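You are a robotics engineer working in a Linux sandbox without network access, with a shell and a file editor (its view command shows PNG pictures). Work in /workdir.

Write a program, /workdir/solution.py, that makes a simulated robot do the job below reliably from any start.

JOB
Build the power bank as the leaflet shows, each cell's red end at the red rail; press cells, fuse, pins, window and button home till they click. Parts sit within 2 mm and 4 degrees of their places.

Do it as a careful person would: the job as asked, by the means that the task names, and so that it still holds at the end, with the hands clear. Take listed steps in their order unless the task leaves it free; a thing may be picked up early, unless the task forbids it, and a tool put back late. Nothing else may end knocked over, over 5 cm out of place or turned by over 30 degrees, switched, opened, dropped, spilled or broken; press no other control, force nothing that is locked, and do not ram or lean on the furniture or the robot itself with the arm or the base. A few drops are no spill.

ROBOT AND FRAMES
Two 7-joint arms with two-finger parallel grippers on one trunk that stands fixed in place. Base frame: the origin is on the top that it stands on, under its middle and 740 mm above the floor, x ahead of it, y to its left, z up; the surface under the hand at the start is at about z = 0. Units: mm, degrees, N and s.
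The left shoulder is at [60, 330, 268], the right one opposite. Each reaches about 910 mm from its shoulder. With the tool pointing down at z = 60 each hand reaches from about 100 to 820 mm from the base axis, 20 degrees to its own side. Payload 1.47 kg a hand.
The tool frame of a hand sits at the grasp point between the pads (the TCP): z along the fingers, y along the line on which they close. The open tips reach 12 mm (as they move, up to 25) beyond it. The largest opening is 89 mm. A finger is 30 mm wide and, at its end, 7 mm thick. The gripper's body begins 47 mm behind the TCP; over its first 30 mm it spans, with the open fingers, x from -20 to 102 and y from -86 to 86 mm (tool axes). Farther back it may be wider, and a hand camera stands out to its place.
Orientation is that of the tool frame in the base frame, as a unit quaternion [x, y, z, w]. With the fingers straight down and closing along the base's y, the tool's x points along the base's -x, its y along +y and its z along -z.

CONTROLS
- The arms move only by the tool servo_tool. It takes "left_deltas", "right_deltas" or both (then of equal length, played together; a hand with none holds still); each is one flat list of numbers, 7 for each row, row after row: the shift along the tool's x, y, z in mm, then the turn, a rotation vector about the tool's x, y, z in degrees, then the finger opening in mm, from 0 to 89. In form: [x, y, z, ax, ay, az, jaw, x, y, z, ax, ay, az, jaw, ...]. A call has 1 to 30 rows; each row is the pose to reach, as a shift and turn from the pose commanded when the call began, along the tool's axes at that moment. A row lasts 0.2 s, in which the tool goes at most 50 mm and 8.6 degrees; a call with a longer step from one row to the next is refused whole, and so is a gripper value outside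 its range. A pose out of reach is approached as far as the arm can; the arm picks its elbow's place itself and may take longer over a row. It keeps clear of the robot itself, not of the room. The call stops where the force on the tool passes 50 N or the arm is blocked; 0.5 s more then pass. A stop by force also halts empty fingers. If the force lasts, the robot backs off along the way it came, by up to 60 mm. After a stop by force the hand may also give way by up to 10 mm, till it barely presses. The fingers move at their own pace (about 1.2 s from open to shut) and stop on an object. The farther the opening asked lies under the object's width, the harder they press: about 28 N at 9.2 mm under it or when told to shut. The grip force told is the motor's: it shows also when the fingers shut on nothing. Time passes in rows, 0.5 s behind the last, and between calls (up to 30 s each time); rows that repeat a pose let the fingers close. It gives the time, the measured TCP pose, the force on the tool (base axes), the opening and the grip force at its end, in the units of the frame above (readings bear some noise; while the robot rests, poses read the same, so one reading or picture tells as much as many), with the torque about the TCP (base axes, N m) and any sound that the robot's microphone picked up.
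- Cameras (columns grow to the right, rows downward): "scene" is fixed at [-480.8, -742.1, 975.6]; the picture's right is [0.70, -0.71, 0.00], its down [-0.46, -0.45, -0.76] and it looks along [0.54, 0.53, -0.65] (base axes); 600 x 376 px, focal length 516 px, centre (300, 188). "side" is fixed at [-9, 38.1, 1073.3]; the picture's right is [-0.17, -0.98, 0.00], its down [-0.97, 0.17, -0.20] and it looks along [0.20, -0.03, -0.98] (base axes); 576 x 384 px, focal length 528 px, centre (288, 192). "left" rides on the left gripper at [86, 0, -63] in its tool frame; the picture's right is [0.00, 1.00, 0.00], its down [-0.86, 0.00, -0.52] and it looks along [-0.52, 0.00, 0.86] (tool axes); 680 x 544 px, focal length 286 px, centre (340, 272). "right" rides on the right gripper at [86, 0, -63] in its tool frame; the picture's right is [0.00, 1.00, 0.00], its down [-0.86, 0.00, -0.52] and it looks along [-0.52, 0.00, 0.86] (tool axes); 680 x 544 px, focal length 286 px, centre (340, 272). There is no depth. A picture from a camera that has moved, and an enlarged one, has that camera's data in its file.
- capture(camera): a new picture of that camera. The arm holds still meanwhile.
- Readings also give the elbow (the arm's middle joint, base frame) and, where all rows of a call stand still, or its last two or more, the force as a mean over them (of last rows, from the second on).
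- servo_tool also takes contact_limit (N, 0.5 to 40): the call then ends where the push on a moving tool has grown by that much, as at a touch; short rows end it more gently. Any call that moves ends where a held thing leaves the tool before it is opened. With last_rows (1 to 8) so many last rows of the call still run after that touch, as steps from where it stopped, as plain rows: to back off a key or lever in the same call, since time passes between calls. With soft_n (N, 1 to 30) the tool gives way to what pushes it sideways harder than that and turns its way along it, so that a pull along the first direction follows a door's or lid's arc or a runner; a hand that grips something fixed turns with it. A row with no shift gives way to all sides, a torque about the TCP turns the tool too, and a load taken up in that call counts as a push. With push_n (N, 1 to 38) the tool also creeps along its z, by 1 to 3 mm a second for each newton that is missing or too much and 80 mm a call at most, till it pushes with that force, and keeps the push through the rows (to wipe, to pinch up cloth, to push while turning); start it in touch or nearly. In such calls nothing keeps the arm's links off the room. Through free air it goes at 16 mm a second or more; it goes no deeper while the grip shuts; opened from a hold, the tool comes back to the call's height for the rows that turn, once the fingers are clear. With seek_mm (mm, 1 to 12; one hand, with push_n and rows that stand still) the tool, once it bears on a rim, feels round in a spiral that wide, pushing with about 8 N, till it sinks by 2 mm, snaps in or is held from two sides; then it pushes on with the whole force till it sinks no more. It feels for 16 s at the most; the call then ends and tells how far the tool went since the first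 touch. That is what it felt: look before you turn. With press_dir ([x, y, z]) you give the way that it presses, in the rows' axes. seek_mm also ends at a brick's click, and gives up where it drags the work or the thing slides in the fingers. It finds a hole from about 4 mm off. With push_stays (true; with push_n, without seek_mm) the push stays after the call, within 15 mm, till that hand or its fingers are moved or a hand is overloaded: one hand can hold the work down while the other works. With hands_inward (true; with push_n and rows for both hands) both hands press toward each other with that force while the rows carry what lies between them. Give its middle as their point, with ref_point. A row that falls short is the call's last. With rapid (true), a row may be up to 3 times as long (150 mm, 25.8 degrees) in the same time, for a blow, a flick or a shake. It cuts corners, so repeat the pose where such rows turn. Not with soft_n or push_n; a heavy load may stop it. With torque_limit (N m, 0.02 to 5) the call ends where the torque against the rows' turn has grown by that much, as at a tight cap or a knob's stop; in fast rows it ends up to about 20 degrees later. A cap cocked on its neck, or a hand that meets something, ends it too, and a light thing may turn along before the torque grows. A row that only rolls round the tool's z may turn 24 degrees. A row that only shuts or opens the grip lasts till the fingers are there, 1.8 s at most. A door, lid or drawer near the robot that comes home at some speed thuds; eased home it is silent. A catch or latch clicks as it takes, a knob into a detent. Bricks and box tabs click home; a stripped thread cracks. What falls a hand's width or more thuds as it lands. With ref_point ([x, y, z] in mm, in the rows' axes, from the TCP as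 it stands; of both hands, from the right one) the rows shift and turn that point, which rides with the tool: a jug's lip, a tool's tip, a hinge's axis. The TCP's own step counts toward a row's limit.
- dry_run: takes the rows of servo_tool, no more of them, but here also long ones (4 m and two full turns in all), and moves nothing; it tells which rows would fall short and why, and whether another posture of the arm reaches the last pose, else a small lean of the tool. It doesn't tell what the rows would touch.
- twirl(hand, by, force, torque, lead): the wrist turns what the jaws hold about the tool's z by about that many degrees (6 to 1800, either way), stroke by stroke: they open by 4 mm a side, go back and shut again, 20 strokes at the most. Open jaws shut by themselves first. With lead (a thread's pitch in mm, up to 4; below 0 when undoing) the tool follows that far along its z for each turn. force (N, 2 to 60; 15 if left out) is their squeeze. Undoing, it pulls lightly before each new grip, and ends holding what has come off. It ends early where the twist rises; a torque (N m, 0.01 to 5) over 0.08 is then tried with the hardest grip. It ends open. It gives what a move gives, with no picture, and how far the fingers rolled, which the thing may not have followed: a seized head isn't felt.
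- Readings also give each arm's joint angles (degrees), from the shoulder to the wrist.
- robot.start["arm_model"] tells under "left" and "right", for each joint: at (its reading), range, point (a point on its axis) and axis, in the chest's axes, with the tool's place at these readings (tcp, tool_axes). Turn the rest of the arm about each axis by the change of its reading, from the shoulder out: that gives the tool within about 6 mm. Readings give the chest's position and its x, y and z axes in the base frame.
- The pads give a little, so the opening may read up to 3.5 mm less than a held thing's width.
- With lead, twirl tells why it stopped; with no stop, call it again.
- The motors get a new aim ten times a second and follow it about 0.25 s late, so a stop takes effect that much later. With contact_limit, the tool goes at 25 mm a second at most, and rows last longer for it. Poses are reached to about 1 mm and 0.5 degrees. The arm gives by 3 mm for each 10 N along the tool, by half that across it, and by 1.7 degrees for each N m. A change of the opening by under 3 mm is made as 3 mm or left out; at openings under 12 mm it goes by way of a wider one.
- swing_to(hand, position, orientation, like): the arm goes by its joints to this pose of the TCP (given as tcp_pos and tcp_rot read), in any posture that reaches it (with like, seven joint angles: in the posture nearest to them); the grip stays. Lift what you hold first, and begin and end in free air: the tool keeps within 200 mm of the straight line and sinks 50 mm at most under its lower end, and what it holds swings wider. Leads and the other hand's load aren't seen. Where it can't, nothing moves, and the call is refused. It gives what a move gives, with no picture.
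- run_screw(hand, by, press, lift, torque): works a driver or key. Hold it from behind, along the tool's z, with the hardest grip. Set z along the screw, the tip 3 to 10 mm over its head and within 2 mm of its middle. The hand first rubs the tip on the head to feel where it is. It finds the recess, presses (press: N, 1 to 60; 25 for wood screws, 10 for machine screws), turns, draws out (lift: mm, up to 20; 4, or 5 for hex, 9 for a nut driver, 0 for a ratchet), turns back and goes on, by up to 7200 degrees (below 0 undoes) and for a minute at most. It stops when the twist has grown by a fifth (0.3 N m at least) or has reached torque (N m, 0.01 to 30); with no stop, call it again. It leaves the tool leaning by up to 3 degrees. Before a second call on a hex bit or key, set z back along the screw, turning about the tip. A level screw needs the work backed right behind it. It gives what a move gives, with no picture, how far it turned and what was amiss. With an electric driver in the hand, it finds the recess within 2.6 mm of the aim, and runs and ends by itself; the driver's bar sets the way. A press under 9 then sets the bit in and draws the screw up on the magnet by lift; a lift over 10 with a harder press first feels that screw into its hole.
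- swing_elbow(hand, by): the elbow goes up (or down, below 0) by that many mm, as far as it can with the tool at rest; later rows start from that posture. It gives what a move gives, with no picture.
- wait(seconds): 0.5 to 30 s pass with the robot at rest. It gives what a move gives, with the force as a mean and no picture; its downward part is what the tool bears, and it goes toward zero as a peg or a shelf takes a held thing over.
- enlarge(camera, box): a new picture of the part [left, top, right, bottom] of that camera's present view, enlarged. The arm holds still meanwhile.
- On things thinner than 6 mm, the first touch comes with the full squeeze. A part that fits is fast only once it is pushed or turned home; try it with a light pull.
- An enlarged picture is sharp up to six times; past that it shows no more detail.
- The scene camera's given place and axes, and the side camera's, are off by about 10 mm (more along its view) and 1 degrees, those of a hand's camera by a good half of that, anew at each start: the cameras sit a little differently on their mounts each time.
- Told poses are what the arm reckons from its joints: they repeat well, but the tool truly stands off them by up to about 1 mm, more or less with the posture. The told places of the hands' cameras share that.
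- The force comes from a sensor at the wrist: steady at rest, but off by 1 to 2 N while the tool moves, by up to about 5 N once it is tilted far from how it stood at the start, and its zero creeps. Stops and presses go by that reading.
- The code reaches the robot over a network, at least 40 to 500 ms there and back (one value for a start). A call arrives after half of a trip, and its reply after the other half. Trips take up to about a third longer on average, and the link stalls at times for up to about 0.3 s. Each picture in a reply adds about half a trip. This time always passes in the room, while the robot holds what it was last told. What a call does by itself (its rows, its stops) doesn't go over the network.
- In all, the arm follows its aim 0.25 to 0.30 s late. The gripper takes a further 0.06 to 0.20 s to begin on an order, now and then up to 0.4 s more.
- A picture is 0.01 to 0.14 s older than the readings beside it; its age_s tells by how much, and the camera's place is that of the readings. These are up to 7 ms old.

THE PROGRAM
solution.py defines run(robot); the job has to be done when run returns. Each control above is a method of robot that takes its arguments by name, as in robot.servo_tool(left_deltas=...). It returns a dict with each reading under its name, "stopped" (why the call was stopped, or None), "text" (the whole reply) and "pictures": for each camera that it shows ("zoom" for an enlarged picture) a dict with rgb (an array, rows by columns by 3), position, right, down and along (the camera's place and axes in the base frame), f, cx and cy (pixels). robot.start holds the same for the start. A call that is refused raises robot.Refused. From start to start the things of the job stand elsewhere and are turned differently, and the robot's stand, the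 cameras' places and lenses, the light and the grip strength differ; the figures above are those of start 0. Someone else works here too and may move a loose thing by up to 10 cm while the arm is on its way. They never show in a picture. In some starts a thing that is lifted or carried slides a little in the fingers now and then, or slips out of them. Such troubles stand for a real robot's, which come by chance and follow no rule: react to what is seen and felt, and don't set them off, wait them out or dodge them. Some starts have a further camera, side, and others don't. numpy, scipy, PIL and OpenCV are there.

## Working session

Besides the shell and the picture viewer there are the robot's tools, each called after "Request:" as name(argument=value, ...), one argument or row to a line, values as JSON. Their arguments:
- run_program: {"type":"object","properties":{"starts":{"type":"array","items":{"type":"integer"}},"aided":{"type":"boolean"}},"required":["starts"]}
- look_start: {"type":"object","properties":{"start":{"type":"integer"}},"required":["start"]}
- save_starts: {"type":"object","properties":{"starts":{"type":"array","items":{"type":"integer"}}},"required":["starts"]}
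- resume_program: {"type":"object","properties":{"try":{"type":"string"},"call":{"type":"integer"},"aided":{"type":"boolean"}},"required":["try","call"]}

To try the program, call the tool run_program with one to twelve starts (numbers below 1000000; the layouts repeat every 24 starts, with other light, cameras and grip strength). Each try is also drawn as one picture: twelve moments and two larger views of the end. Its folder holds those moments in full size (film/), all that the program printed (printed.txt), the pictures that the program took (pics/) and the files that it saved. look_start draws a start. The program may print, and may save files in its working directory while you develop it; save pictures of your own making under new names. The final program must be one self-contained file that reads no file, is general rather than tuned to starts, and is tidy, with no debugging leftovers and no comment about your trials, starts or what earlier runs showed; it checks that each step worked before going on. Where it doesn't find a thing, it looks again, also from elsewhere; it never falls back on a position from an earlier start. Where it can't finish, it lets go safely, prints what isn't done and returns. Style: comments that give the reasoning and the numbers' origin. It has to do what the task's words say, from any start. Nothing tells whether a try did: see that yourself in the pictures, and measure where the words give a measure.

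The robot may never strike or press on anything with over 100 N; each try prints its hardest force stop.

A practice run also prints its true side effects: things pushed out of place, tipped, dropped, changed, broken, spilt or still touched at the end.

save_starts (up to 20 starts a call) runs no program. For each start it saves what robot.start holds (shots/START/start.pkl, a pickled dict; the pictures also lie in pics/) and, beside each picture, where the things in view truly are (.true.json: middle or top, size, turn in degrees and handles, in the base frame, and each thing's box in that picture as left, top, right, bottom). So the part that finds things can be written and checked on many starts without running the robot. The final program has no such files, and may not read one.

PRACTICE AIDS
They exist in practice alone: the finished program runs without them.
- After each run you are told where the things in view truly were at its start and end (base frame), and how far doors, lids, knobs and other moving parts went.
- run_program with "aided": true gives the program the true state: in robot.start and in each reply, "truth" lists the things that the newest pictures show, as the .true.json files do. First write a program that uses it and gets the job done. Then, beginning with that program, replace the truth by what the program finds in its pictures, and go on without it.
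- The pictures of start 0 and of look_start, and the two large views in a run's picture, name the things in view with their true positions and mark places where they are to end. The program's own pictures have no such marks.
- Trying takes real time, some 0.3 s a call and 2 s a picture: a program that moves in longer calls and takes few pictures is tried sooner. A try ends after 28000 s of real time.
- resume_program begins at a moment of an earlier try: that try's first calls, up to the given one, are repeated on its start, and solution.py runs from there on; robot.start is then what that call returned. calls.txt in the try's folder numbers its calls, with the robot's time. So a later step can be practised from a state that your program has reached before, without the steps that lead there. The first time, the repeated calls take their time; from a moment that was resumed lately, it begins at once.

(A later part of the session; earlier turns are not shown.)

```bash
cd /workdir/dev; cat arm.py shapes.py
```

```text
#IMPORTS
from vis import *
#END

# The room, as the arms' spheres may use it. The left forearm starts almost against the side wall.
SIDE_WALL_Y, BACK_WALL_X = 492.0, 635.0
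SHELF_X, SHELF_Z = 415.0, 640.0
LEAFLET_FOOT_X, LEAFLET_LEAN, LEAFLET_TOP = 412.0, 0.55, 280.0
LEAFLET_Y = (-350.0, 240.0)
FIXTURES = [((0, 0, 0), (0, 0, 60), 52), ((-80, 0, 105), (55, 0, 105), 36), ((-10, 0, 110), (-330, 0, 900), 28),
            ((-300, -70, 900), (-300, 70, 900), 90), ((380, -570, 10), (330, -640, 10), 110)]    # mast, its head, cloth
PARKED = {'left': (-26, -37, 18, 152, 28, 36, 90), 'right': (6, -45, -50, 128, -5, 78, -90)}       # clear of the work
CLUTTER_TOP = 48.0                                                  # nothing on the table, the built bank too, is higher


class Failed(Exception):
    """A step that didn't work."""


class NoWay(Failed):
    """An arm can't get there."""


def to_segment(points, a, b):
    a, b = np.asarray(a, float), np.asarray(b, float)
    t = np.clip((points - a) @ (b - a) / max((b - a) @ (b - a), 1e-9), 0, 1)
    return np.linalg.norm(points - a - t[..., None] * (b - a), axis=-1)


class Arm:
    """One arm: what it reads, where it has room, and how it gets there."""

    def __init__(self, rig, name):
        self.rig, self.name = rig, name
        self.chain = Chain(rig.robot.start, name)
        self.other = None
        self.jaw = 89.0
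        self.load = []                                              # spheres round what the hand holds, in the tool frame
        self.aim = self.T                                           # the pose last commanded
        self.parked = False
        self.random = np.random.default_rng(1)
        self.learn()

    def read(self, what):
        return np.array(self.rig.reply[f'{self.name}_{what}'], float)

    @property
    def T(self):
        return pose(Rotation.from_quat(self.read('tcp_rot')).as_matrix(), self.read('tcp_pos'))

    @property
    def q(self):
        return self.read('joint angles')

    @property
    def gap(self):
        return float(self.read('finger_gap'))

    def clearance(self, Q, floor=None, other=None, near=False):
        """The least room in mm that each posture leaves. The hand counts against the table only if a floor height is
        given, and not against the other hand if near. other: the other arm's posture, or False to leave it out."""
        C, r, link = self.chain.spheres(Q, self.jaw, self.load)
        x, y, z = C[..., 0], C[..., 1], C[..., 2]
        hand = link >= 7
        leaflet = np.maximum.reduce([(LEAFLET_FOOT_X + LEAFLET_LEAN * z - x) / np.hypot(1, LEAFLET_LEAN),
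                                     z - LEAFLET_TOP, LEAFLET_Y[0] - y, y - LEAFLET_Y[1]])
        shelf = np.hypot(np.maximum(SHELF_X - x, 0), np.maximum(SHELF_Z - z, 0))
        table = np.where(hand, 1e3 if floor is None else z - floor + 15, z - 35)
        if floor is None:
            leaflet = np.where(link == 8, 1e3, leaflet + 15 * hand)
        room = [SIDE_WALL_Y - y, BACK_WALL_X - x, leaflet, shelf, table]
        room += [to_segment(C, a, b) - radius for a, b, radius in FIXTURES]
        least = (np.minimum.reduce(room) - r)[:, link > 0].min(axis=1)
        i, j = np.nonzero((link[:, None] - link >= 3) & (link != 5) | (link[:, None] >= 7) & (link == 5))
        least = np.minimum(least, (np.linalg.norm(C[:, i] - C[:, j], axis=2) - r[i] - r[j]).min(axis=1))
        if other is not False:
            D, s, their = self.other.chain.spheres(self.other.q if other is None else other, self.other.jaw, self.other.load)
            apart = np.sqrt(np.maximum((C ** 2).sum(2)[..., None] + (D[0] ** 2).sum(1) - 2 * C @ D[0].T, 0)) - r[:, None] - s
            if near:
                apart[:, (link[:, None] >= 7) & (their >= 7) & ((link[:, None] == 8) | (their == 8))] = 1e3
            least = np.minimum(least, apart.min(axis=(1, 2)))
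        return least

    def strain(self, Q, **how):
        """What speaks against each posture: little room, a joint near its end, a stretched elbow, a straight wrist."""
        room = self.clearance(Q, **how)
        slack = np.minimum(Q - self.chain.low, self.chain.high - Q).min(axis=1)
        cost = 3 * np.maximum(40 - room, 0) + 3 * np.maximum(20 - slack, 0) + 2 * np.maximum(35 - Q[:, 3], 0)
        return np.where((room > 8) & (Q[:, 5] > 0), cost + 1.5 * np.maximum(20 - Q[:, 5], 0), np.inf)

    def learn(self, n=5000):
        """Gather postures with room all round, with the tool over the table and pointing down or up to 60 degrees off."""
        draw = self.random.uniform
        z = unit(np.column_stack([draw(-1.2, 1.2, (n, 2)) * draw(0, 1, (n, 1)) ** 0.5, -np.ones(n)]))
        T = np.array([frame(x, z, p) for x, z, p in zip(draw(-1, 1, (n, 3)), z, draw((60, -480, 20), (470, 470, 330), (n, 3)))])
        seeds = draw((-90, -70, -120, 50, -170, 0, -90), (140, 80, 120, 170, 170, 140, 90), (n, 7))
        Q, _ = self.chain.solve(T, seeds, rounds=25, margin=10)
        self.known = Q[(np.concatenate([self.clearance(part, other=False) for part in np.array_split(Q, 10)]) > 10) & (Q[:, 5] > 0)]
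        self.known[:, 6] = 0

    def seeds(self, poses, n):
        """For each pose n known postures that come near it, with the last joint rolled to suit."""
        _, A, p, R = self.chain.forward(self.known)
        off = np.linalg.norm(poses[:, None, :3, 3] - p, axis=2) + 200 * np.linalg.norm(poses[:, None, :3, 2] - R[:, :, 2], axis=2)
        near = np.argsort(off * self.random.uniform(1, 1.8, off.shape), axis=1)[:, :n]
        x = np.einsum('knij,ki->knj', R[near], poses[:, :3, 0])
        Q = self.known[near]
        Q[..., 6] = np.degrees(np.arctan2(x[..., 1], x[..., 0])) * np.sign(A[0, 6] @ R[0, :, 2])
        return Q.reshape(-1, 7)

    def postures(self, options, tries=16, start=None, **how):
        """For several runs of poses: the postures at a run's first pose from which the tool can be servoed through the
        rest, best first, as (costs, which run, postures). start: the posture that the arm comes from."""
        options = np.asarray(options)
        start = self.q if start is None else start
        run = np.repeat(np.arange(len(options)), tries)
        seeds = self.seeds(options[:, -1], tries)
        seeds[::tries] = start
        Q, ok = self.chain.solve(options[run, -1], seeds, rounds=25, margin=7)
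        Q, run, cost = Q[ok], run[ok], np.zeros(ok.sum())
        for k in reversed(range(options.shape[1])):
            if len(Q):
                before = Q
                Q, ok = self.chain.solve(options[run, k], Q, rounds=15)
                cost = np.maximum(cost, self.strain(Q, **how))
                ok &= (np.abs(Q - before).max(axis=1) < 45) & np.isfinite(cost)
                Q, run, cost = Q[ok], run[ok], cost[ok]
        cost = cost + np.abs(Q - start) @ (1, 1, 0.7, 1, 0.6, 0.6, 0.25) / 6
        order = np.argsort(cost)
        return cost[order], run[order], Q[order]

    def swingable(self, Q):
        """Whether swing_to will keep to each posture: it looks for another where the hand is high, a joint is near its
        end, the wrist is nearly straight, or the upper arm leans far out or far back under an open elbow."""
        Q = np.atleast_2d(Q)
        slack = np.minimum(Q - self.chain.low, self.chain.high - Q).min(axis=1)
        return ((self.chain.forward(Q)[2][:, 2] < 390) & (slack > 15) & (Q[:, 5] > 25) & (np.abs(Q[:, 1]) < 90)
                & (Q[:, 1] > np.minimum(-55, 89 - Q[:, 3])))

    def strays(self, q):
        """The posture and those that swing_to may take for it: it moves the elbow's circle by up to 8 degrees."""
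        P, A, p, _ = self.chain.forward(q)
        idle = np.linalg.svd(np.hstack([np.cross(A[0], p - P[0]), 200 * A[0]]).T)[2][-1]
        return q + np.outer((0, -8, 8), idle / np.abs(idle).max())

    def free(self, a, b, floor=CLUTTER_TOP + 8):
        """Whether a swing from a to b has room. A start that is tighter than asked may be left, but not made tighter."""
        t = np.linspace(0, np.abs(b - a).max(), int(np.abs(b - a).max() / 4) + 2)
        for end, need in zip(self.strays(b), (14, 5, 5)):
            room = self.clearance(np.linspace(a, end, len(t)), floor)
            if (room < np.minimum(need, room[0] - 2 + 0.1 * t)).any():
                return False
        return self.stations(a, b) is not None

    def stations(self, a, b):
        """Where to halt on the joint-straight way from a to b so that the tool stays near a straight line in between,
        as swing_to asks; None if a halt would fall on a posture that it doesn't keep to."""
        Q = np.linspace(a, b, 25)
        p, fit_to_halt, at, halts = self.chain.forward(Q)[2], self.swingable(Q), 0, []
        while at < 24:
            at = next((k for k in range(24, at, -1) if fit_to_halt[k] and to_segment(p[at:k + 1], p[at], p[k]).max() < 150
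                       and p[at:k + 1, 2].min() > min(p[at, 2], p[k, 2]) - 30), None)
            if at is None:
                return None
            halts.append(Q[at])
        return halts

    def route(self, goal):
        """Postures to go through, joint-straight, from here to the goal: two trees of random steps grown till they meet."""
        start = self.q
        if self.free(start, goal):
            return [goal]
        trees = [[(start, None)], [(goal, None)]]
        for k in range(900):
            grown, facing = trees[k % 2], trees[1 - k % 2]
            aim = start + (goal - start) * self.random.random() + self.random.normal(0, 8 + k / 8, 7)
            i = int(np.argmin([np.linalg.norm(q - aim) for q, _ in grown]))
            q = grown[i][0] + (aim - grown[i][0]) * min(1, 60 / np.linalg.norm(aim - grown[i][0]))
            if not self.swingable(q)[0] or self.clearance(q, CLUTTER_TOP + 8)[0] < 14 or not self.free(grown[i][0], q):
                continue
            grown.append((q, i))
            j = int(np.argmin([np.linalg.norm(p - q) for p, _ in facing]))
            if not self.free(*(q, facing[j][0])[::1 if k % 2 == 0 else -1]):
                continue
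            halves = []
            for tree, i in zip(trees, (len(grown) - 1, j) if k % 2 == 0 else (j, len(grown) - 1)):
                halves.append([])
                while i is not None:
                    halves[-1].append(tree[i][0])
                    i = tree[i][1]
            path, short = halves[0][::-1] + halves[1], []
            while len(path) > 1:
                i = next((i for i in range(len(path) - 1, 1, -1) if self.free(path[0], path[i])), 1)
                path = path[i:]
                short.append(path[0])
            return short
        return None

    def swing(self, q):
        aim = self.chain.pose_of(q)
        self.parked = False
        reply = self.rig.call('swing_to', hand=self.name, position=aim[:3, 3].tolist(),
                              orientation=Rotation.from_matrix(aim[:3, :3]).as_quat().tolist(), like=q.tolist())
        self.aim = aim if distance(self.T, aim) < 2 and angle_between(self.T, aim) < 1 else self.T
        if np.abs(self.q - q).max() > 8: print('SWING OFF', self.name, np.round(q), self.q - np.round(q))  #DEV
        if reply['stopped']:
            raise Failed(f"the {self.name} arm was stopped: {reply['stopped']}")

    def servo(self, poses, jaw=None, **options):
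        if jaw is not None:
            self.jaw = float(np.clip(jaw, 0, 89))
        back, rows = inv(self.aim), []
        for T in poses:
            step = back @ T
            rows += [*step[:3, 3], *Rotation.from_matrix(step[:3, :3]).as_rotvec(degrees=True), self.jaw]
        self.parked = self.parked and distance(poses[-1], self.aim) < 1
        reply = self.rig.call('servo_tool', **{self.name + '_deltas': [float(v) for v in rows]}, **options)
        self.aim = self.T if reply['stopped'] or 'push_n' in options else poses[-1]
        return reply

    def steps(self, A, B, step):
        n = int(np.clip(np.ceil(max(distance(A, B) / step, angle_between(A, B) / 7)), 1, 30))
        return [between(A, B, k / n) for k in range(1, n + 1)]

    def line(self, T, jaw=None, step=25.0, **options):
        return self.servo(self.steps(self.aim, T, step), jaw, **options)

    def set_jaw(self, jaw):
        return self.servo([self.aim], jaw)

    def foresee(self, poses, q=None):
        """The postures that servoing through these poses leads to, as far as it gets, and whether it gets through.
        The servo moves the joints as little as it can."""
        Q, A = ([self.q], self.aim) if q is None else ([q], self.chain.pose_of(q))
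        for B in poses:
            for T in self.steps(A, B, 30):
                q, ok = self.chain.solve(T, Q[-1], rounds=8)
                if not ok[0] or np.abs(q[0] - Q[-1]).max() > 20:
                    return np.array(Q), False
                Q.append(q[0])
            A = B
        return np.array(Q), True

    def ease(self, q):
        """A posture fit for swinging that the servo links with q by a straight line, or None."""
        T = self.chain.pose_of(q)
        T = T @ spin(EZ, np.clip(q[6], -150, 150) - q[6])
        for spot, lean in (((330, 150, 200), 0), ((450, 70, 270), 0), ((400, 250, 220), 0), ((260, 60, 200), 0), ((330, 150, 200), 1)):
            axes = T if lean else frame(T[:3, 0] - 0.5 * T[:3, 2] * np.sign(T[2, 0]), -EZ)
            way, _ = self.foresee([pose(axes[:3, :3], np.multiply(spot, (1, self.chain.side, 1)))], q)
            room = self.clearance(way)
            for k in np.nonzero(self.swingable(way) & (np.minimum.accumulate(room) > min(8, room[0] - 2)))[0]:
                if (self.clearance(self.strays(way[k]), CLUTTER_TOP + 8) > (16, 8, 8)).all():
                    return way[k]
        return None

    def lowest(self, T):
        """The height of the lowest point of the fingers and their load, with the tool at T."""
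        spheres = [((x, y * (self.jaw / 2 + 7), tip_reach(self.jaw)), 0) for x in (-16, 16) for y in (-1, 1)] + self.load
        return min(apply(T, centre)[2] - radius for centre, radius in spheres)

    def glide(self, poses, limit=np.inf, **how):
        """Servo straight to the first of these poses, if all the way through the rest stays under that strain."""
        way, through = self.foresee(poses)
        strain, room = self.strain(way, **how), self.clearance(way, **how)
        tight = strain >= limit + 30
        leaving = np.logical_and.accumulate(tight & (room > min(room[0] - 3, 8)))          # a tight start may be left
        if not through or strain[-1] >= limit or (tight & ~leaving).any():
            return False
        if distance(self.aim, poses[0]) > 0.5 or angle_between(self.aim, poses[0]) > 0.3:
            if self.line(poses[0], step=30)['stopped']:
                raise Failed(f"the {self.name} arm was stopped on its way: {self.rig.reply['stopped']}")
        return True

    def swing_near(self, q):
        """Swing to q, or to a posture near it from which the servo can go on. False if there is no way."""
        goal, out = self.ease(q), self.ease(self.q)
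        if goal is None:
            return False
        if out is not None and not self.free(self.q, goal):
            self.glide([self.chain.pose_of(out)])
        for _ in range(4):
            path = self.route(goal)
            if path is None:
                return False
            for via in [halt for a, b in zip([self.q, *path], path) for halt in self.stations(a, b) or [b]]:
                self.swing(via)
                if np.abs(self.q - via).max() > 10:                 # it took another posture: plan anew from there
                    break
            if np.abs(via - goal).max() < 1:
                return True
        return False

    def travel(self, poses, **how):
        """Bring the tool to the first of these poses, in a posture from which it can be servoed through the rest: in a
        straight line where that leaves room, else by the joints."""
        self.rise()
        if self.glide(poses, 25, **how):
            return
        _, _, Q = self.postures([poses], tries=40, **how)
        if len(Q) and self.glide(poses, self.strain(Q[:1], **how)[0] + 25, **how):
            return
        tried = []
        for q in Q:
            if len(tried) < 5 and all(np.abs(q - p).max() > 12 for p in tried):
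                tried.append(q)
                if self.swing_near(q) and self.glide(poses, **how):
                    return
        if not self.glide(poses, **how):
            raise NoWay(f'no way for the {self.name} arm')

    def rise(self, height=CLUTTER_TOP + 12):
        """Lift the hand straight up till it is above everything on the table."""
        missing = height - self.lowest(self.aim)
        if missing > 1:
            self.line(shift(z=missing) @ self.aim)

    def park(self):
        if not self.parked:
            self.rise()
            goal = np.r_[PARKED[self.name][:6], np.clip(self.q[6], -140, 140)]
            self.swing_near(goal)
            self.travel([self.chain.pose_of(goal)])
            self.parked = True


def tip_reach(gap):
    """How far the finger tips reach beyond the TCP: they ride on 55 mm links, and reach 12 mm when wide open."""
    return np.sqrt(55.0 ** 2 - (gap / 2 - 9.035) ** 2) - 30.04


class Rig:
    """The robot with its two arms and its latest readings."""

    def __init__(self, robot, kind=Arm):
        self.robot, self.reply = robot, robot.start
        self.left, self.right = self.arms = kind(self, 'left'), kind(self, 'right')
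        self.left.other, self.right.other = self.right, self.left

    def call(self, control, **arguments):
        try:
            reply = getattr(self.robot, control)(**arguments)
        except self.robot.Refused as refusal:
            raise Failed(f'{control} was refused: {refusal}') from None
        if 'left_tcp_pos' in reply:
            self.reply = reply
        return reply
#IMPORTS
from arm import *
#END
import contextlib
import functools

# The things' shapes in mm, measured in close pictures. Each frame is the case's once the part is at its place: x towards
# the fuse holder, y towards the red rail, z up.
SIDES = (-1, 1)
BAYS = -72.05 + 22.2 * np.arange(6)
CORNERS = [(96.5 * a, 28.0 * b) for a in SIDES for b in SIDES]


def mark(x, y, z, colour, weight=1.0):
    """A patch or an opening in a level face."""
    return box(x, y, (z, z + 0.04), colour, weight=weight)


def hole(radius, at, z, colour='edge', weight=1.0):
    return rod(radius, (z, z + 0.04), colour, at=at, weight=weight)


CASE = ([box((-86, 86), (-41, 41), (0, 3)), box((-84.6, 51.5), (33.2, 37.6), (3, 18), 'red', bevel=0.5),
         box((-84.6, 51.5), (-37.6, -33.2), (3, 18), bevel=0.5), box((81.4, 84.6), (-36, 36), (3, 14), bevel=0.5),
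         box((52, 54.2), (-35.5, 35.8), (3, 9)), box((55, 81), (2.7, 13.3), (3, 10.9)),
         box((55, 81), (2.7, 13.3), (10.9, 11), 'white', corner=1), mark((60.5, 75.5), (7.07, 8.93), 11, 'edge')]
        + [box((54.2, 81.4), y, (3, 9)) for y in ((-35.5, -33.5), (-0.2, 1.8), (13.9, 15.9), (33.8, 35.8))]
        + [box((86 * a, 104 * a), (-41, 41), (0, 12), 'grey', bevel=0.3, corner=3) for a in SIDES]
        + [box((-86, 86), (38 * a, 41 * a), (0, 12), 'grey', bevel=0.3, weight=0.3) for a in SIDES]
        + [hole(2.87, at, 12, 'black') for at in CORNERS]
        + [box((x - 1.5, x + 1.5), (-33.2, 33.2), (3, 12), bevel=0.4) for x in np.r_[BAYS - 11.1, BAYS[-1] + 11.1]]
        + [box((x - 1.4, x + 1.4), (y - 1.4, y + 1.4), (12, 25)) for x in (-83.15, 50.05) for y in (-27.9, -12.1, 12.1, 27.9)]
        + [mark((x - a, x + a), (y - b, y + b), 3, 'white') for x in BAYS
           for y, a, b in ((21.85, 5.93, 1.33), (21.85, 1.33, 5.93), (-18.5, 3.28, 1.55))])
LID = ([box((-87.9, 87.9), (-41, 41), (0, 18), 'grey', bevel=0.5, corner=3),
        box((-47.6, 7.6), (-6.5, 6.5), (17, 27.3), 'edge', bevel=0.8, corner=1.5),
        mark((60, 75.9), (-25.75, -9.8), 18, 'edge', 2), hole(3.2, (67.9, 18.05), 18, weight=2)]
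       + [box((84 * a, 104 * a), (-41, 41), (0, 3.5), 'grey', bevel=0.3, corner=3) for a in SIDES]
       + [hole(3.3, at, 3.5) for at in CORNERS])
BOARD = ([box((-13, 13), (-16, 16), (0, 8.9), 'pcb', bevel=0.3), box((-9, 9), (-8, 6), (8, 15), 'black', bevel=0.2),
          box((-12, -4), (8, 15.8), (8, 15.1), 'grey', bevel=0.7)]
         + [box((0.75 * a, 12.2 * a), (-15.9, -8.1), (8, 15), 'metal', bevel=0.15) for a in SIDES])
TORCH = [box((-13, 13), (-7.9, 7.9), (0, 15), 'white', bevel=1.1), box((-9.5, 9.5), (4.5, 8.15), (13, 15.15), 'yellow', bevel=0.3, weight=2)]
FUSE = ([box((-9.4, 9.4), (-2.6, 2.6), (0, 12.15), 'yellow', bevel=0.55)]
        + [box((2.1 * a, 7.1 * a), (-0.3, 0.3), (-6.35, 0.5), 'edge') for a in SIDES])
CELL = [rod(9, (-32.2, 22.2), 'green', (0.7, 0)), rod(9, (22.2, 32.2), 'red', (0, 0.7), weight=1.5)]
PAD = [box((-67, 67), (-6, 6), (0, 5), 'white', bevel=0.4)]
PIN = [rod(6.8, (0, 13.05), 'orange', (0, 1.3)), rod(2.5, (-12, 1), 'orange', (1, 0), weight=1.5)]
WINDOW = [box((-11.9, 11.9), (-11.9, 11.9), (0, 6.3), 'metal', bevel=0.7), mark((-8.9, 8.9), (-8.9, 8.9), 6.5, 'black', 2),
          box((-7.6, 7.6), (-7.6, 7.6), (-3, 0.5))]
BUTTON = [rod(7.4, (0, 7.9), 'red', (0, 1)), rod(2.95, (-5, 1), 'red', (1.1, 0), weight=1.5), hole(6.4, (0, 0), 7.9, weight=0.5)]


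def tray(a, b):
    """A tray with these half sides: its floor is 4 mm high, its rim 9."""
    return ([box((-a, a), (-b, b), (0, 4), corner=6)]
            + [box((s * (a - 3), s * a), (5 - b, b - 5), (0, 9), 'edge', weight=0.3) for s in SIDES]
            + [box((5 - a, a - 5), (s * (b - 3), s * b), (0, 9), 'edge', weight=0.3) for s in SIDES])


def stand(x, y, a, b, top):
    """A white stand on a tray; only its top is bright enough to go by."""
    return [box((x - a, x + a), (y - b, y + b), (4, top - 0.1)), box((x - a, x + a), (y - b, y + b), (top - 0.1, top), 'white', corner=min(a, b) / 4)]


PARTS_TRAY = tray(115, 125) + sum([stand(-71.5, -45 + 45 * k, 10, 10, 16) for k in range(4)]
                                  + [stand(-71.5, -90, 13, 13, 9), stand(-19.5, -90, 12, 12, 9), stand(-19.5, -35, 12, 12, 12)]
                                  + [stand(55.5 + 22 * a, -89 + 36 * k + 9 * b, 4, 1.5, 9) for k in range(6) for a in SIDES for b in SIDES], [])
LID_TRAY = tray(113, 112) + sum([stand(x, 40 * a, 12, 3, 11) for x in (-75, -30) for a in SIDES], [])


def tongue(half, y, z, corner):
    """A black plate whose two corners at the far end are rounded."""
    rim = [(half - corner + corner * np.cos(a), z[1] - corner + corner * np.sin(a)) for a in np.linspace(0, np.pi / 2, 4)]
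    return Solid(np.array([(s * x, v, w) for x, w in [*rim, (half, z[0])] for s in SIDES for v in y]), 'black')


@functools.lru_cache(None)
def fingers(gap):
    """The fingers at this opening, in the tool frame: pad, plate, rib and the linkage behind them."""
    tip, half = tip_reach(gap), gap / 2 + 0.15
    return [solid for a in SIDES for solid in (
        tongue(14.7, (a * half, a * (half + 3)), (tip - 37.5, tip - 1.2), 2.9),
        tongue(16, (a * (half + 2), a * (half + 6.9)), (tip - 39.8, tip), 3.8),
        tongue(7.8, (a * (half + 6), a * (half + 13.9)), (tip - 45, tip - 7.9), 5.5),
        box((-17, 19), (a * (half + 2), a * (half + 24)), (tip - 75, tip - 37)))]
```

```bash
cd /workdir/dev; cat eye.py find.py util.py build.py tf.py
```

```text
#IMPORTS
from shapes import *
#END

ON_TABLE = stiffness((10, 10, 0.3), (0.02, 0.02, 10))


def told_camera(shot):
    axes = np.array([shot['right'], shot['down'], shot['along']]).T
    return pose(Rotation.from_matrix(axes).as_matrix(), shot['position'])


class Hand(Arm):
    """An arm with its camera."""

    def __init__(self, rig, name):
        super().__init__(rig, name)
        self.lens = rig.robot.start['pictures'][name]
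        self.told_mount = self.mount = inv(self.T) @ told_camera(self.lens)
        self.finger_pictures = []

    def develop(self, shot):
        # the camera's axes are told with more digits than the tool's quaternion
        tool = pose((told_camera(shot) @ inv(self.told_mount))[:3, :3], self.T[:3, 3])
        screens = [(fingers(round(hand.gap, 1)), T) for hand, T in ((self, tool), (self.other, self.other.T))]
        pic = Picture(shot, tool @ self.mount, screens)
        pic.tool = tool
        keep(self, shot, pic)  #DEV
        return pic

    def enlarged(self, box):
        return self.rig.call('enlarge', camera=self.name, box=[int(round(v)) for v in box])['pictures']['zoom']

    def picture(self, points=None):
        """A picture of the whole view, or enlarged (up to six times) to just hold these points."""
        if points is None:
            return self.develop(self.rig.call('capture', camera=self.name)['pictures'][self.name])
        size = np.array(self.lens['rgb'].shape[1::-1])
        c = apply(inv(self.T @ self.mount), points)
        pixels = np.clip((self.lens['cx'], self.lens['cy']) + self.lens['f'] * c[:, :2] / np.maximum(c[:, 2:], 1), 0, size)
        low, high = pixels.min(axis=0), pixels.max(axis=0)
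        half = size / 2 * np.clip(((high - low) / size).max(), 1 / 6, 1)
        middle = np.clip((low + high) / 2, half, size - half)
        return self.develop(self.enlarged([*(middle - half), *(middle + half)]))

    def panorama(self):
        """The whole view at twice the detail, from four enlarged quarters."""
        h, w = self.lens['rgb'].shape[:2]
        tiles = [[self.enlarged([u, v, u + w / 2, v + h / 2]) for u in (0, w / 2)] for v in (0, h / 2)]
        return self.develop({**tiles[0][0], 'rgb': np.vstack([np.hstack([tile['rgb'] for tile in row]) for row in tiles])})

    def facing(self, point, far, yaw, tilt, above=0.2):
        """The tool pose from which the camera sees the point from that far, above the fingers in its picture."""
        axes = down(yaw, tilt)
        return pose(axes, np.asarray(point, float) - axes @ apply(self.mount, far * unit((0, -above, 1))))

    def go_to_any(self, poses):
        """Go to the one of these poses that is easiest to reach."""
        self.other.park()
        _, run, _ = self.postures([[T] for T in poses], tries=8, floor=CLUTTER_TOP)
        for k in list(dict.fromkeys(run))[:3]:
            try:
                return self.travel([poses[k]])
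            except NoWay:
                pass
        raise NoWay(f'no viewpoint for the {self.name} camera')

    def find_fingers(self):
        """Place the camera by the two finger tips, seen against the bare wall ahead."""
        self.park()
        self.travel([pose(down(0, -38), self.T[:3, 3])])
        for jaw in (89, 20):
            self.set_jaw(jaw)
            solids = fingers(round(self.gap, 1))
            if jaw == 89:
                pic = self.picture()
                pic.screens = []
                cube = np.array([(x, y, z) for x, y, _ in lattice(14, 2) for z in range(-14, 15, 2)]) @ pic.tool[:3, :3].T
                T = match(solids, [pic.tool], [pic], cube, blur=1.5)[0][1]
                self.mount = inv(T) @ pic.T
            tips = [s.points for s in solids[1::4]]
            for points in tips if jaw == 89 else [np.vstack(tips)]:
                pic = self.picture(apply(self.T, np.vstack([points + d for d in (-6, 6)])))
                pic.screens, pic.solids = [], solids
                self.finger_pictures.append(pic)
        self.calibrate()

    def calibrate(self, case=None, pics=()):
        """Fit the camera's place on the hand to the finger pictures and, with the case's pose, to pictures of the case."""
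        case = first = np.eye(4) if case is None else case
        prior = np.zeros((12, 12))
        prior[:6, :6], prior[6:, 6:] = stiffness(8, 0.7), ON_TABLE                # the cameras sit off by about that much
        views = self.finger_pictures + list(pics)
        slack = np.zeros((len(views), 6))
        for reach in (3, 2, 1.5, 1, 0.7, 0.7):
            terms = []
            for pic, own in zip(views, slack):
                pic.T = pic.tool @ self.mount
                on_case = pic in pics
                T = moved(case, own) if on_case else pic.tool
                A, offset, weight, _ = edge_terms(pic, CASE if on_case else pic.solids, T, reach)
                R = pic.T[:3, :3]
                by_mount = -A @ np.block([[R, np.cross(R.T, T[:3, 3] - pic.eye).T], [np.zeros((3, 3)), R]])
                terms.append((np.hstack([by_mount, A * on_case]), A * on_case, offset, weight))
            drift = np.r_[offset_of(inv(self.told_mount) @ self.mount, np.eye(4)), offset_of(case, first)]
            step, own = solve_edges(terms, prior, drift, slack, reach / 2)
            self.mount, case, slack = self.mount @ moved(np.eye(4), step[:6]), moved(case, step[6:]), slack + own
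        for pic in views:
            pic.T = pic.tool @ self.mount
        print(self.name, 'mount', (self.mount - self.told_mount)[:3, 3], np.degrees(drift[3:6]), 'slack', slack[:, :3].std(0))  #DEV
        return case
#IMPORTS
from eye import *
#END

UP, DOWN = (0, 0, 1), (0, 0, -1)
FLANKS = [(1, 0, 0), (-1, 0, 0), (0, 1, 0), (0, -1, 0)]


def resting(up):
    """The orientation of a thing that turns this side of it up."""
    return frame(EX if abs(unit(up)[0]) < 0.9 else EY, up)[:3, :3].T


class Thing:
    """A thing on the table or in a hand. It is found by cues: a colour, the least and most length and the least
    width of its patch, and that patch's middle on the thing. ups: the sides that it may turn up. period: the turn about
    its z axis after which it looks the same; 0 if it is round. levels: how high its lowest point may lie."""

    def __init__(self, name, solids, cues, ups=(UP,), period=360, levels=(0, 4.5)):
        self.name, self.solids, self.cues, self.ups, self.period, self.levels = name, solids, cues, ups, period, levels
        self.points = np.vstack([s.points for s in solids])
        self.middle = (self.points.min(axis=0) + self.points.max(axis=0)) / 2
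        self.radius = np.linalg.norm(self.points - self.middle, axis=1).max()
        self.big = self.radius > 100
        self.hand = self.local = None

    @property
    def T(self):
        return self.local if self.hand is None else self.hand.T @ self.local

    @property
    def place(self):
        return apply(self.T, self.middle)

    def put(self, T, hand=None):
        """Note its pose (None if it is lost), and the hand that holds it."""
        self.hand, self.local = hand, T if hand is None else inv(hand.T) @ T

    def leeway(self, height=0.7):
        return stiffness((10, 10, height), (0.1, 0.1, 10) if self.big else (4, 4, 10) if self.radius > 25 else 12)

    def locate(self, pics, spot, point, known, radius, angle=None):
        """Its best pose with that spot of it within radius of the point, as (agreement, pose). angle: that of its sides."""
        found = []
        for up in self.ups:
            period = (self.period or 1) if up in (UP, DOWN) else 360
            yaws = np.arange(0, period, min(20, 280 / self.radius))
            if angle is not None:
                yaws = [angle + a + d for a in range(0, period, 90) for d in (-2, 0, 2)]
            poses = [pose(turn(EZ, yaw) @ resting(up), point) @ shift(*-np.asarray(spot, float)) for yaw in yaws]
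            poses = [shift(z=-apply(T, self.points)[:, 2].min()) @ T for T in poses]
            found += match(self.solids, poses, pics, lattice(radius, max(1.5, radius / 6), self.levels), max(1.6, radius / 8))[:1]
        best = max(score for score, _ in found)
        poses = [fit(self.solids, T, pics, self.leeway(), screens=known)[0] for score, T in found if score > max(0.15, 0.7 * best)]
        return max([(agreement(pics, self.solids, T, blur=0.6, screens=known)[0], T) for T in poses] or [(0, None)], key=lambda f: f[0])

    def candidates(self, pics, known):
        """Poses at which the pictures may show this thing, as (agreement, pose), the best first."""
        found = []
        for colour, shortest, longest, thin, spot in self.cues:
            alike = [(solids, T) for solids, T in known if solids not in (LID_TRAY, PARTS_TRAY) and any(s.colour == colour for s in solids)]
            height, tried = np.mean(self.levels) + (spot[2] if self.big else 7), []
            for middle, length, angle in patches(pics, colour, height, alike, thin):
                if shortest < length < longest and all(np.linalg.norm(middle - p) > 6 for p in tried):
                    tried.append(middle)
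                    long = self.radius > 50
                    found.append(self.locate(best_views(pics, middle), spot, middle, known, 15 if long else 7.5, angle if long else None))
        return sorted(found, key=lambda f: -f[0])


def best_views(pics, point, n=3):
    """The pictures that show this point, the steepest first."""
    showing = [pic for pic in pics if pic.inside(pic.project(point)) and np.isinf(depth_to(pic.screens, pic.eye, np.array([point - pic.eye]))[0])]
    return sorted(showing or pics, key=lambda pic: -unit(pic.eye - point)[2])[:n]


def all_things():
    """The things, in the order in which they are looked for: what is found explains its patches away."""
    rolling = [UP, (0, 1, 0.35), (0, 1, 0), (0, 1, -0.35), DOWN]
    return ([Thing('case', CASE, [('red', 70, 160, 1, (-16.5, 35.4, 18)), ('grey', 170, 250, 21, (0, 0, 12))], levels=(0,)),
             Thing('parts tray', PARTS_TRAY, [('blue', 200, 300, 3, (0, 0, 4))], levels=(0,)),
             Thing('lid tray', LID_TRAY, [('blue', 200, 300, 3, (0, 0, 4))], levels=(0,)),
             Thing('lid', LID, [('grey', 150, 240, 21, (0, 0, 18))])]
            + [Thing('pad', PAD, [('white', 100, 160, 7, (0, 0, 5))], period=180, levels=(0, 5, 11)) for _ in range(2)]
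            + [Thing('cell', CELL, [('red', 10, 45, 3, (0, 0, 27))], [(0, 1, -0.17), (0, 1, 0), (0, 1, 0.17)], 0) for _ in range(6)]
            + [Thing('pin', PIN, [('orange', 8, 45, 5, (0, 0, 6))], rolling, 0) for _ in range(4)]
            + [Thing('button', BUTTON, [('red', 8, 30, 5, (0, 0, 4))], rolling, 0),
               Thing('torch', TORCH, [('yellow', 8, 30, 1, (0, 6.5, 14))]),
               Thing('fuse', FUSE, [('yellow', 8, 35, 3, (0, 0, 6))], [UP, (0, 1, 0)], 180),
               Thing('board', BOARD, [('black', 8, 50, 5, (0, 0, 13)), ('pcb', 15, 50, 1, (0, 3, 8))]),
               Thing('window', WINDOW, [('black', 10, 35, 7, (0, 0, 6))], period=90)])


SURE = 0.4                                                          # things agree by 0.5 to 0.9, look-alikes by less
SPOTS = (('right', (260, -300)), ('left', (240, -20)), ('left', (260, 170)), ('left', (250, 340)))     # these cover the table


class Bench:
    """The robot, and what it knows of the things on the table."""

    def __init__(self, robot):
        self.rig = Rig(robot, Hand)
        self.things = all_things()
        self.case = self.things[0]
        self.random = np.random.default_rng(2)

    def known(self, *but):
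        return [(thing.solids, thing.T) for thing in self.things if thing.local is not None and thing not in but]

    def overlook(self, hand, spot, stray=0.0):
        """A panorama of the table round this spot, from a viewpoint that strays by about so many mm."""
        point = np.array([*(spot + self.random.normal(0, stray, 2)), 0])
        yaws = self.random.permutation(12)[:4 if stray else 12] * 30
        hand.set_jaw(89)
        hand.go_to_any([hand.facing(point, 270, yaw, tilt, 0.1) for yaw in yaws for tilt in (15, 25)])
        return hand.panorama()

    def calibrate(self):
        """Find each camera's place on its hand, by its own fingers and by the case seen from all round."""
        hands = self.rig.right, self.rig.left
        for hand in hands:
            hand.find_fingers()
        for stray in (0, 30, 60, 60):
            self.search([self.overlook(hands[0], (220, -80), stray)], [self.case])
            if self.case.T is not None:
                break
        else:
            raise Failed('the case is nowhere to be seen')
        for hand in hands:
            pics = []
            for yaw in range(0, 360, 90):
                with contextlib.suppress(NoWay):
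                    hand.go_to_any([hand.facing(self.case.T[:3, 3], 190, yaw + d, tilt) for d in (-30, 0, 30) for tilt in (-10, 0, 10)])
                    pics.append(hand.picture(apply(self.case.T, self.case.points * 1.1)))
            self.case.put(hand.calibrate(self.case.T, pics))

    def search(self, pics, things):
        """Look in the pictures for those of these things that are lost."""
        for name in dict.fromkeys(thing.name for thing in things if thing.local is None):
            lost = [thing for thing in things if thing.name == name and thing.local is None]
            for score, T in lost[0].candidates(pics, self.known()):
                if lost and score > SURE * (0.7 if 'tray' in name else 1):
                    place = apply(T, lost[0].middle)
                    if all(np.linalg.norm(place - t.place) > 12 for t in self.things if t.local is not None and t.big == lost[0].big):
                        lost.pop().put(T)
                        print('found', name, round(score, 2), place)  #DEV
                        continue
                print('  not', name, round(score, 2), T is not None and T[:3, 3]) if score > 0.3 else 0  #DEV

    def survey(self, stray=0.0):
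        """Look over the whole table: forget what is no longer at its place, and find what is lost."""
        TAG[0] = 'sur'  #DEV
        pics = []
        for name, spot in SPOTS:
            with contextlib.suppress(NoWay):
                pics.append(self.overlook(getattr(self.rig, name), spot, stray))
        for thing in self.things:
            if thing.local is not None and thing.hand is None:
                views = best_views(pics, thing.place)
                T = fit(thing.solids, thing.T, views, thing.leeway(), screens=self.known(thing))[0]
                if agreement(views, thing.solids, T, blur=0.6, screens=self.known(thing))[0] < 0.75 * SURE:
                    print('gone', thing.name, thing.place)  #DEV
                    thing.put(None)
        self.search(pics, self.things)

    def inspect(self, part, hand):
        """Look at a part closely from two sides, and set it and its neighbours right."""
        TAG[0] = 'look_' + part.name  #DEV
        place, pics = part.place, []
        reach = max(part.radius + 10, 42)
        views = [hand.facing(place, far + reach, yaw, tilt, 0.1) for yaw in range(0, 360, 30) for far, tilt in ((125, 0), (125, 25), (150, 45), (170, -15))]
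        for _ in range(2):
            hand.go_to_any(views)
            pics.append(hand.picture(place + reach * np.vstack([np.eye(3), -np.eye(3)])))
            views = [T for T in views if unit((T @ hand.mount)[:3, 3] - place) @ unit(pics[0].eye - place) < 0.85]      # 32 degrees on
        known = self.known(part)
        T = fit(part.solids, part.T, pics, part.leeway(1.5), screens=known)[0]
        found = [(agreement(pics, part.solids, T, blur=0.6, screens=known)[0], T)]
        if part.radius < 50:
            found.append(part.locate(pics, part.middle, place, known, 9))
        score, T = max(found, key=lambda f: f[0])
        print('inspect', part.name, [round(f[0], 2) for f in found], place, apply(T, part.middle), 'tilt', np.degrees(np.arccos(T[2, 2])).round())  #DEV
        if score < SURE:
            part.put(None)
            raise Failed(f'the {part.name} is not where it was')
        part.put(fit(part.solids, T, pics, part.leeway(1.5), (1.2, 0.8, 0.5, 0.5), known)[0])
        for thing in self.things:
            if thing is not part and thing.local is not None and thing.hand is None and np.linalg.norm(thing.place - place) < reach + thing.radius:
                T, share = fit(thing.solids, thing.T, pics, stiffness((2, 2, 0.5), (0.05, 0.05, 0.5) if thing.big else 5), screens=self.known(thing))
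                if share > 0.3:
                    thing.put(T)
        return pics
import pickle,time,builtins,os
np.set_printoptions(precision=2,suppress=True,linewidth=200)
_log=open('log.txt','w')
def print(*a,**k): builtins.print(*a,**k,file=_log,flush=True)
KNOWN=('clock','left_','right_','chest','left joints','right joints')
def brief(r,h,tag=''):
    t=[l for l in r['text'].split('\n') if not l.startswith(KNOWN)]
    print(tag,round(r['clock'],1),h,r[h+'_tcp_pos'],'F',r[h+'_force'],'gap',r[h+'_finger_gap'],r[h+'_finger_force'],t or '')
_n=[0]; TAG=['']
def keep(hand,shot,pic):
    _n[0]+=1; name=f'p{_n[0]:03d}_{hand.name[0]}_{TAG[0]}'
    d={k:v for k,v in shot.items() if k!='rgb'}; d.update(tool=pic.tool,mount=hand.mount,told=hand.told_mount,gap=hand.gap,oT=hand.other.T,ogap=hand.other.gap,hand=hand.name)
    pickle.dump(d,open(name+'.pkl','wb')); cv2.imwrite(name+'.png',shot['rgb'][...,::-1]); pic.name=name
    if resource.getrusage(0).ru_maxrss>480000: print('MEMORY',resource.getrusage(0).ru_maxrss); os._exit(3)
import resource,signal
signal.alarm(2400); cv2.setNumThreads(1)
import sys,re
out=''
for f in sys.argv[1:]:
    s=open(f'/workdir/dev/{f}.py').read()
    s=re.sub(r'#IMPORTS.*?#END\n','',s,flags=re.S)
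    out+=s+'\n\n'
open('/workdir/solution.py','w').write(out)
from dv import *
import find
from find import *
import time
NAMES={'case':'power bank case','lid':'power bank lid','pad':'cell pad','cell':'round cell','pin':'corner pin','torch':'torch module','fuse':'flat fuse','board':'socket board'}
def one(run,n):
    pics=[lp(f) for f in sorted(glob.glob(f'/workdir/runs/{run}_start{n}/p*sur.png'))][:4]
    B=Bench.__new__(Bench); B.things=all_things(); tr=truth(n); t0=time.time(); out=f'{n}: '; L=[]
    find.print=lambda *a: L.append(a)
    B.search(pics,B.things)
    for name in dict.fromkeys(t.name for t in B.things):
        group=[t for t in B.things if t.name==name]; got=[t for t in group if t.T is not None]
        err=[min([np.linalg.norm(t.place-x['centre']) for x in tr if x['name']==NAMES.get(name)] or [0]) for t in got]
        if name=='pin': err=sorted(err)[:3]
        sc=[l[2] for l in L if l[:2]==('found',name)]; no=[l[2] for l in L if l[:2]==('  not',name) and all(np.linalg.norm(l[3]-t.T[:3,3])>25 for t in got)]
        out+=f"{name[:3]} {100*min(sc or [0]):.0f}"+(f"/{100*max(no):.0f}" if no else '')+(f" e{max(err):.0f}" if got and max(err)>3 else '')+(' MISSING' if len(got)<len(group) else '')+'; '
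    print(out,round(time.time()-t0),flush=True)
    pickle.dump([(t.name,t.T) for t in B.things],open(f'/workdir/dev/found/{n}.pkl','wb'))
if __name__=='__main__':
    from multiprocessing import Pool
    def f(a): one(*a.split(':')[:1],int(a.split(':')[1]))
    cv2.setNumThreads(1)
    with Pool(2) as p: p.map(f,sys.argv[1:],1)
```

```bash
cd /workdir/dev; cat dv.py fake.py dry.py x2.py; ls /workdir /workdir/runs /workdir/shots | head -150
```

```text
import sys,glob,pickle
sys.path.insert(0,'/workdir/dev')
from shapes import *
np.set_printoptions(precision=2,suppress=True,linewidth=200)
def load(f): return pickle.load(open(f,'rb'))
MOUNT=pose(np.column_stack([EY,turn(EY,-31.14)@-EX,turn(EY,-31.14)@EZ]),(86.2,0,-62.7))
def told(p): return pose(Rotation.from_matrix(np.array([p['right'],p['down'],p['along']]).T).as_matrix(),p['position'])
def tool(p):
    T=told(p)@inv(MOUNT); T[:3,3]=p['T'][:3,3]; return T
def overlay(pic,things,scale=1,col=(255,0,255),spacing=0.7):
    im=cv2.resize(pic.rgb,None,fx=scale,fy=scale,interpolation=cv2.INTER_CUBIC) if scale!=1 else pic.rgb.copy()
    for i,(solids,T) in enumerate(things):
        w,px,n,k=visible_outline(pic,solids,T,spacing,[t for j,t in enumerate(things) if j!=i])
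        for u in (px+0.5)*scale-0.5:
            im[int(round(u[1])),int(round(u[0]))]=col
    return im
def show(ims,cols=3,f='/tmp/a.png'):
    h=max(i.shape[0] for i in ims); w=max(i.shape[1] for i in ims)
    rows=-(-len(ims)//cols); W=np.zeros((rows*h,cols*w,3),np.uint8)
    for k,i in enumerate(ims): W[k//cols*h:k//cols*h+i.shape[0],k%cols*w:k%cols*w+i.shape[1]]=i
    cv2.imwrite(f,W[...,::-1])
def rect(pic,T,z,xr,yr,s=3,grid=20):
    x,y=np.meshgrid(np.arange(xr[0],xr[1],1/s),np.arange(yr[1],yr[0],-1/s))
    im=(255*sample(pic.rgb,pic.project(apply(T,np.dstack([x,y,0*x+z]))))).astype(np.uint8)
    for g in range(int(np.ceil(xr[0]/grid))*grid,int(xr[1]),grid):
        u=int((g-xr[0])*s); im[::4,u]=(255,255,0); cv2.putText(im,str(g),(u+2,12),0,.4,(255,0,255),1)
    for g in range(int(np.ceil(yr[0]/grid))*grid+grid,int(yr[1]),grid):
        v=int((yr[1]-g)*s); im[v,::4]=(255,255,0); cv2.putText(im,str(g),(2,v-2),0,.4,(255,0,255),1)
    return im
def lp(f,mount=None):
    f=f[:-4]; d=load(f+'.pkl'); d['rgb']=cv2.imread(f+'.png')[...,::-1].copy(); d['T']=d['tool']
    pic=Picture(d,d['tool']@(d['mount'] if mount is None else mount),[(fingers(round(d['gap'],1)),d['tool']),(fingers(round(d['ogap'],1)),d['oT'])]); pic.tool=d['tool']; pic.d=d; pic.name=f.split('/')[-1]; return pic

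import json
def truth(n):
    seen={}
    for f in glob.glob(f'/workdir/shots/{n%24}/pics/*.true.json'):
        for t in json.load(open(f))['things']: seen[(t['name'],tuple(t['centre']))]=t
    return list(seen.values())
def mosaic(pics,z=5,xr=(90,450),yr=(-440,470),s=1.5):
    y,x=np.meshgrid(np.arange(yr[1],yr[0],-1/s),np.arange(xr[1],xr[0],-1/s)); P=np.dstack([x,y,0*x+z]); best=np.zeros(x.shape); im=np.zeros(x.shape+(3,),np.uint8)
    for p in pics:
        px=p.project(P); w=p.inside(px)*sample(uncovered(p,()),px)*unit(p.eye-P)[...,2]; m=w>best; im[m]=255*sample(p.rgb,px)[m]; best=np.maximum(best,w)
    return im

def crop(p,P,r=22,n=150,things=()):
    u=p.project(np.array(P,float)); h=r*p.scale(P); g=np.linspace(-h,h,n); px=np.dstack(np.meshgrid(u[0]+g,u[1]+g)); im=(255*sample(p.rgb,px)).astype(np.uint8)
    for so,T in things:
        for v in (visible_outline(p,so,T,0.8)[1]-u+h)*(n-1)/(2*h):
            if 0<=v[0]<n-1 and 0<=v[1]<n-1: im[int(round(v[1])),int(round(v[0]))]=(255,0,255)
    return im
import pickle,json,glob,numpy as np
from arm import *
np.set_printoptions(precision=1,suppress=True,linewidth=200)
class Fake:
    class Refused(Exception): pass
    def __init__(s,n=0):
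        s.start=pickle.load(open(f'/workdir/shots/{n}/start.pkl','rb')); s.state=dict(s.start); s.ch={h:Chain(s.start,h) for h in('left','right')}; s.calls=0
        s.start['truth']=[t for f in glob.glob(f'/workdir/shots/{n}/pics/*.true.json') for t in json.load(open(f))['things']]
        s.state.update(stopped=None,text='')
    def put(s,h,q):
        T=s.ch[h].pose_of(q); s.state=dict(s.state); s.state.update({h+'_tcp_pos':T[:3,3],h+'_tcp_rot':Rotation.from_matrix(T[:3,:3]).as_quat(),h+'_joint angles':q}); s.calls+=1; return s.state
    def swing_to(s,hand,position,orientation,like):
        q,ok=s.ch[hand].solve(pose(Rotation.from_quat(orientation).as_matrix(),position),like); assert ok[0]; s.state['clock']+=4; return s.put(hand,q[0])
    def servo_tool(s,**k):
        for h in s.ch:
            if h+'_deltas' in k:
                q=np.array(s.state[h+'_joint angles']); T=s.ch[h].pose_of(q)
                for r in np.reshape(k[h+'_deltas'],(-1,7)):
                    q,ok=s.ch[h].solve(T@pose(Rotation.from_rotvec(r[3:6],degrees=True).as_matrix(),r[:3]),q); q=q[0]; s.state['clock']+=.2
                s.state[h+'_finger_gap']=r[6]; s.put(h,q)
        return s.state
    def capture(s,camera): return {**s.state,'pictures':{camera:s.shot(camera)}}
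    def shot(s,c):
        p=dict(s.start['pictures'][c]); T=lambda st: pose(Rotation.from_quat(st[c+'_tcp_rot']).as_matrix(),st[c+'_tcp_pos'])
        C=T(s.state)@inv(T(s.start))@pose(np.array([p['right'],p['down'],p['along']]).T,p['position']); p.update(right=C[:3,0],down=C[:3,1],along=C[:3,2],position=C[:3,3]); return p
    def enlarge(s,camera,box): return {**s.state,'pictures':{'zoom':s.shot(camera)}}
import sys,os,runpy
from fake import *
os.makedirs('/tmp/dry',exist_ok=True); os.chdir('/tmp/dry')
g={}; exec(open('/workdir/solution.py').read(),g)
g['find_case']=lambda pic: pose(turn(EZ,-90),(213,-70,0)); g['keep']=lambda *a:0
g['Hand'].calibrate=lambda s,case=None,pics=():case; g['match']=lambda s,p,*a,**k:[(1,p[0])]
try: g['run'](Fake(int(sys.argv[1]) if len(sys.argv)>1 else 2))
finally: print(open('log.txt').read())
def run(robot):
    rig=Rig(robot,Hand); L,R=rig.arms
    things=all_things(); case=things[0]
    TAG[0]='f'
    for h in (R,L): h.find_fingers(); h.set_jaw(89)
    TAG[0]='over'
    R.go_to_any([R.facing((220,-90,0),300,y,t,0.1) for y in range(-180,180,30) for t in (15,25)])
    case.T=case.candidates([R.panorama()],[])[0][1]; sur=[]
    for h in (R,L):
        TAG[0]='case'; pics=[]
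        for y in (0,90,180,270):
            try: h.go_to_any([h.facing(case.T[:3,3],190,y+d,t) for d in(-30,0,30) for t in (-10,0,10)])
            except NoWay: print('noway',y); continue
            pics.append(h.picture(apply(case.T,[(x,yy,10) for x in(-112,112) for yy in(-49,49)])))
        case.T=h.calibrate(case.T,pics); print(case.T[:3,3],rig.reply['clock'])
        TAG[0]='sur'
        for P in ([(260,-300,0)] if h is R else [(240,-20,0),(260,170,0),(250,340,0)]):
            h.go_to_any([h.facing(P,270,y,t,0.1) for y in range(-180,180,30) for t in (15,25)]); sur.append(h.panorama())
    for name in ('parts tray','lid tray','lid','cell','pin','button','torch','fuse','board','window'):
        group=[t for t in things if t.name==name]; got=[]
        for s,T in group[0].candidates(sur,[(t.solids,t.T) for t in things if t.T is not None]):
            if len(got)<len(group) and all(np.linalg.norm(apply(T,group[0].middle)-t.place)>12 for t in got):
                t=group[len(got)]; t.T=T; got.append(t); print(name,s,t.place)
    pickle.dump([(t.name,t.T) for t in things],open('found.pkl','wb'))
    for name in ('pin','button','torch','fuse','board','window','cell'):
        ts=[t for t in things if t.name==name and t.T is not None]
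        if not ts: continue
        t=min(ts,key=lambda t:np.linalg.norm(t.place-(300,150,0))); TAG[0]=name; print(name,t.T.tolist())
        for y,tilt in ((0,0),(90,-15),(180,0),(270,-15),(45,20)):
            try: L.go_to_any([L.facing(t.place,165 if tilt>=0 else 190,y+d,tilt,0.1) for d in(-20,0,20)])
            except NoWay: print('noway',y); continue
            L.picture(t.place+(t.radius+5)*np.vstack([np.eye(3),-np.eye(3)]))
    print(rig.reply['clock'])
/workdir:
dev
pics
runs
shots
solution.py
start0
truth.py

/workdir/runs:
003_start0
004_start0
005_start0
006_start1
007_start0
007_start2
007_start3
008_start2
009_start2
010_start2
010_start5
011_start2
011_start5
012_start2
013_start2
013_start5
014_start2
015_start2
015_start5
016_start0
016_start1
016_start10
016_start11
016_start12
016_start3
016_start4
016_start5
016_start6
016_start7
016_start8
016_start9
017_start0
017_start13
017_start14
017_start15
017_start16
017_start6
018_start13
019_start17
019_start18
019_start19
019_start6

/workdir/shots:
0
1
10
11
12
13
14
15
16
17
18
19
2
20
21
22
23
3
4
5
6
7
8
9
```

Request:
look_start(
  start=1,
)

```text
clock: 0.0
left_tcp_pos: [424.7, 184.1, 265.5]
left_tcp_rot: [0.0, 1.0, 0.001, 0.0]
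left_force: [0.0, 0.0, 0.0]
left_torque: [0.0, 0.0, 0.0]
left_finger_gap: 88.8
left_finger_force: 0.1
left_joint angles: [38.5, -16.7, -14.9, 127.3, -4.6, 69.0, -154.2]
left_elbow: [40.8, 363.1, 563.0]
right_tcp_pos: [459.7, -186.4, 269.0]
right_tcp_rot: [0.001, 1.0, 0.0, 0.0]
right_force: [0.0, 0.0, 0.0]
right_torque: [0.0, 0.0, 0.0]
right_finger_gap: 88.8
right_finger_force: 0.0
right_joint angles: [100.0, -32.4, -66.2, 119.1, -30.2, 77.1, -135.0]
right_elbow: [131.1, -459.1, 527.1]
chest position: [-0.0, 0.0, 267.9]
chest axes: [[1.0, -0.0004, 0.0], [0.0004, 1.0, 0.0], [0.0, 0.0, 1.0]]
pictures: runs/020_start1/pics/000_scene.png, runs/020_start1/pics/000_right.png, runs/020_start1/pics/000_left.png, runs/020_start1/pics/000_side.png
```

View /workdir/runs/020_start1/pics/000_side.png

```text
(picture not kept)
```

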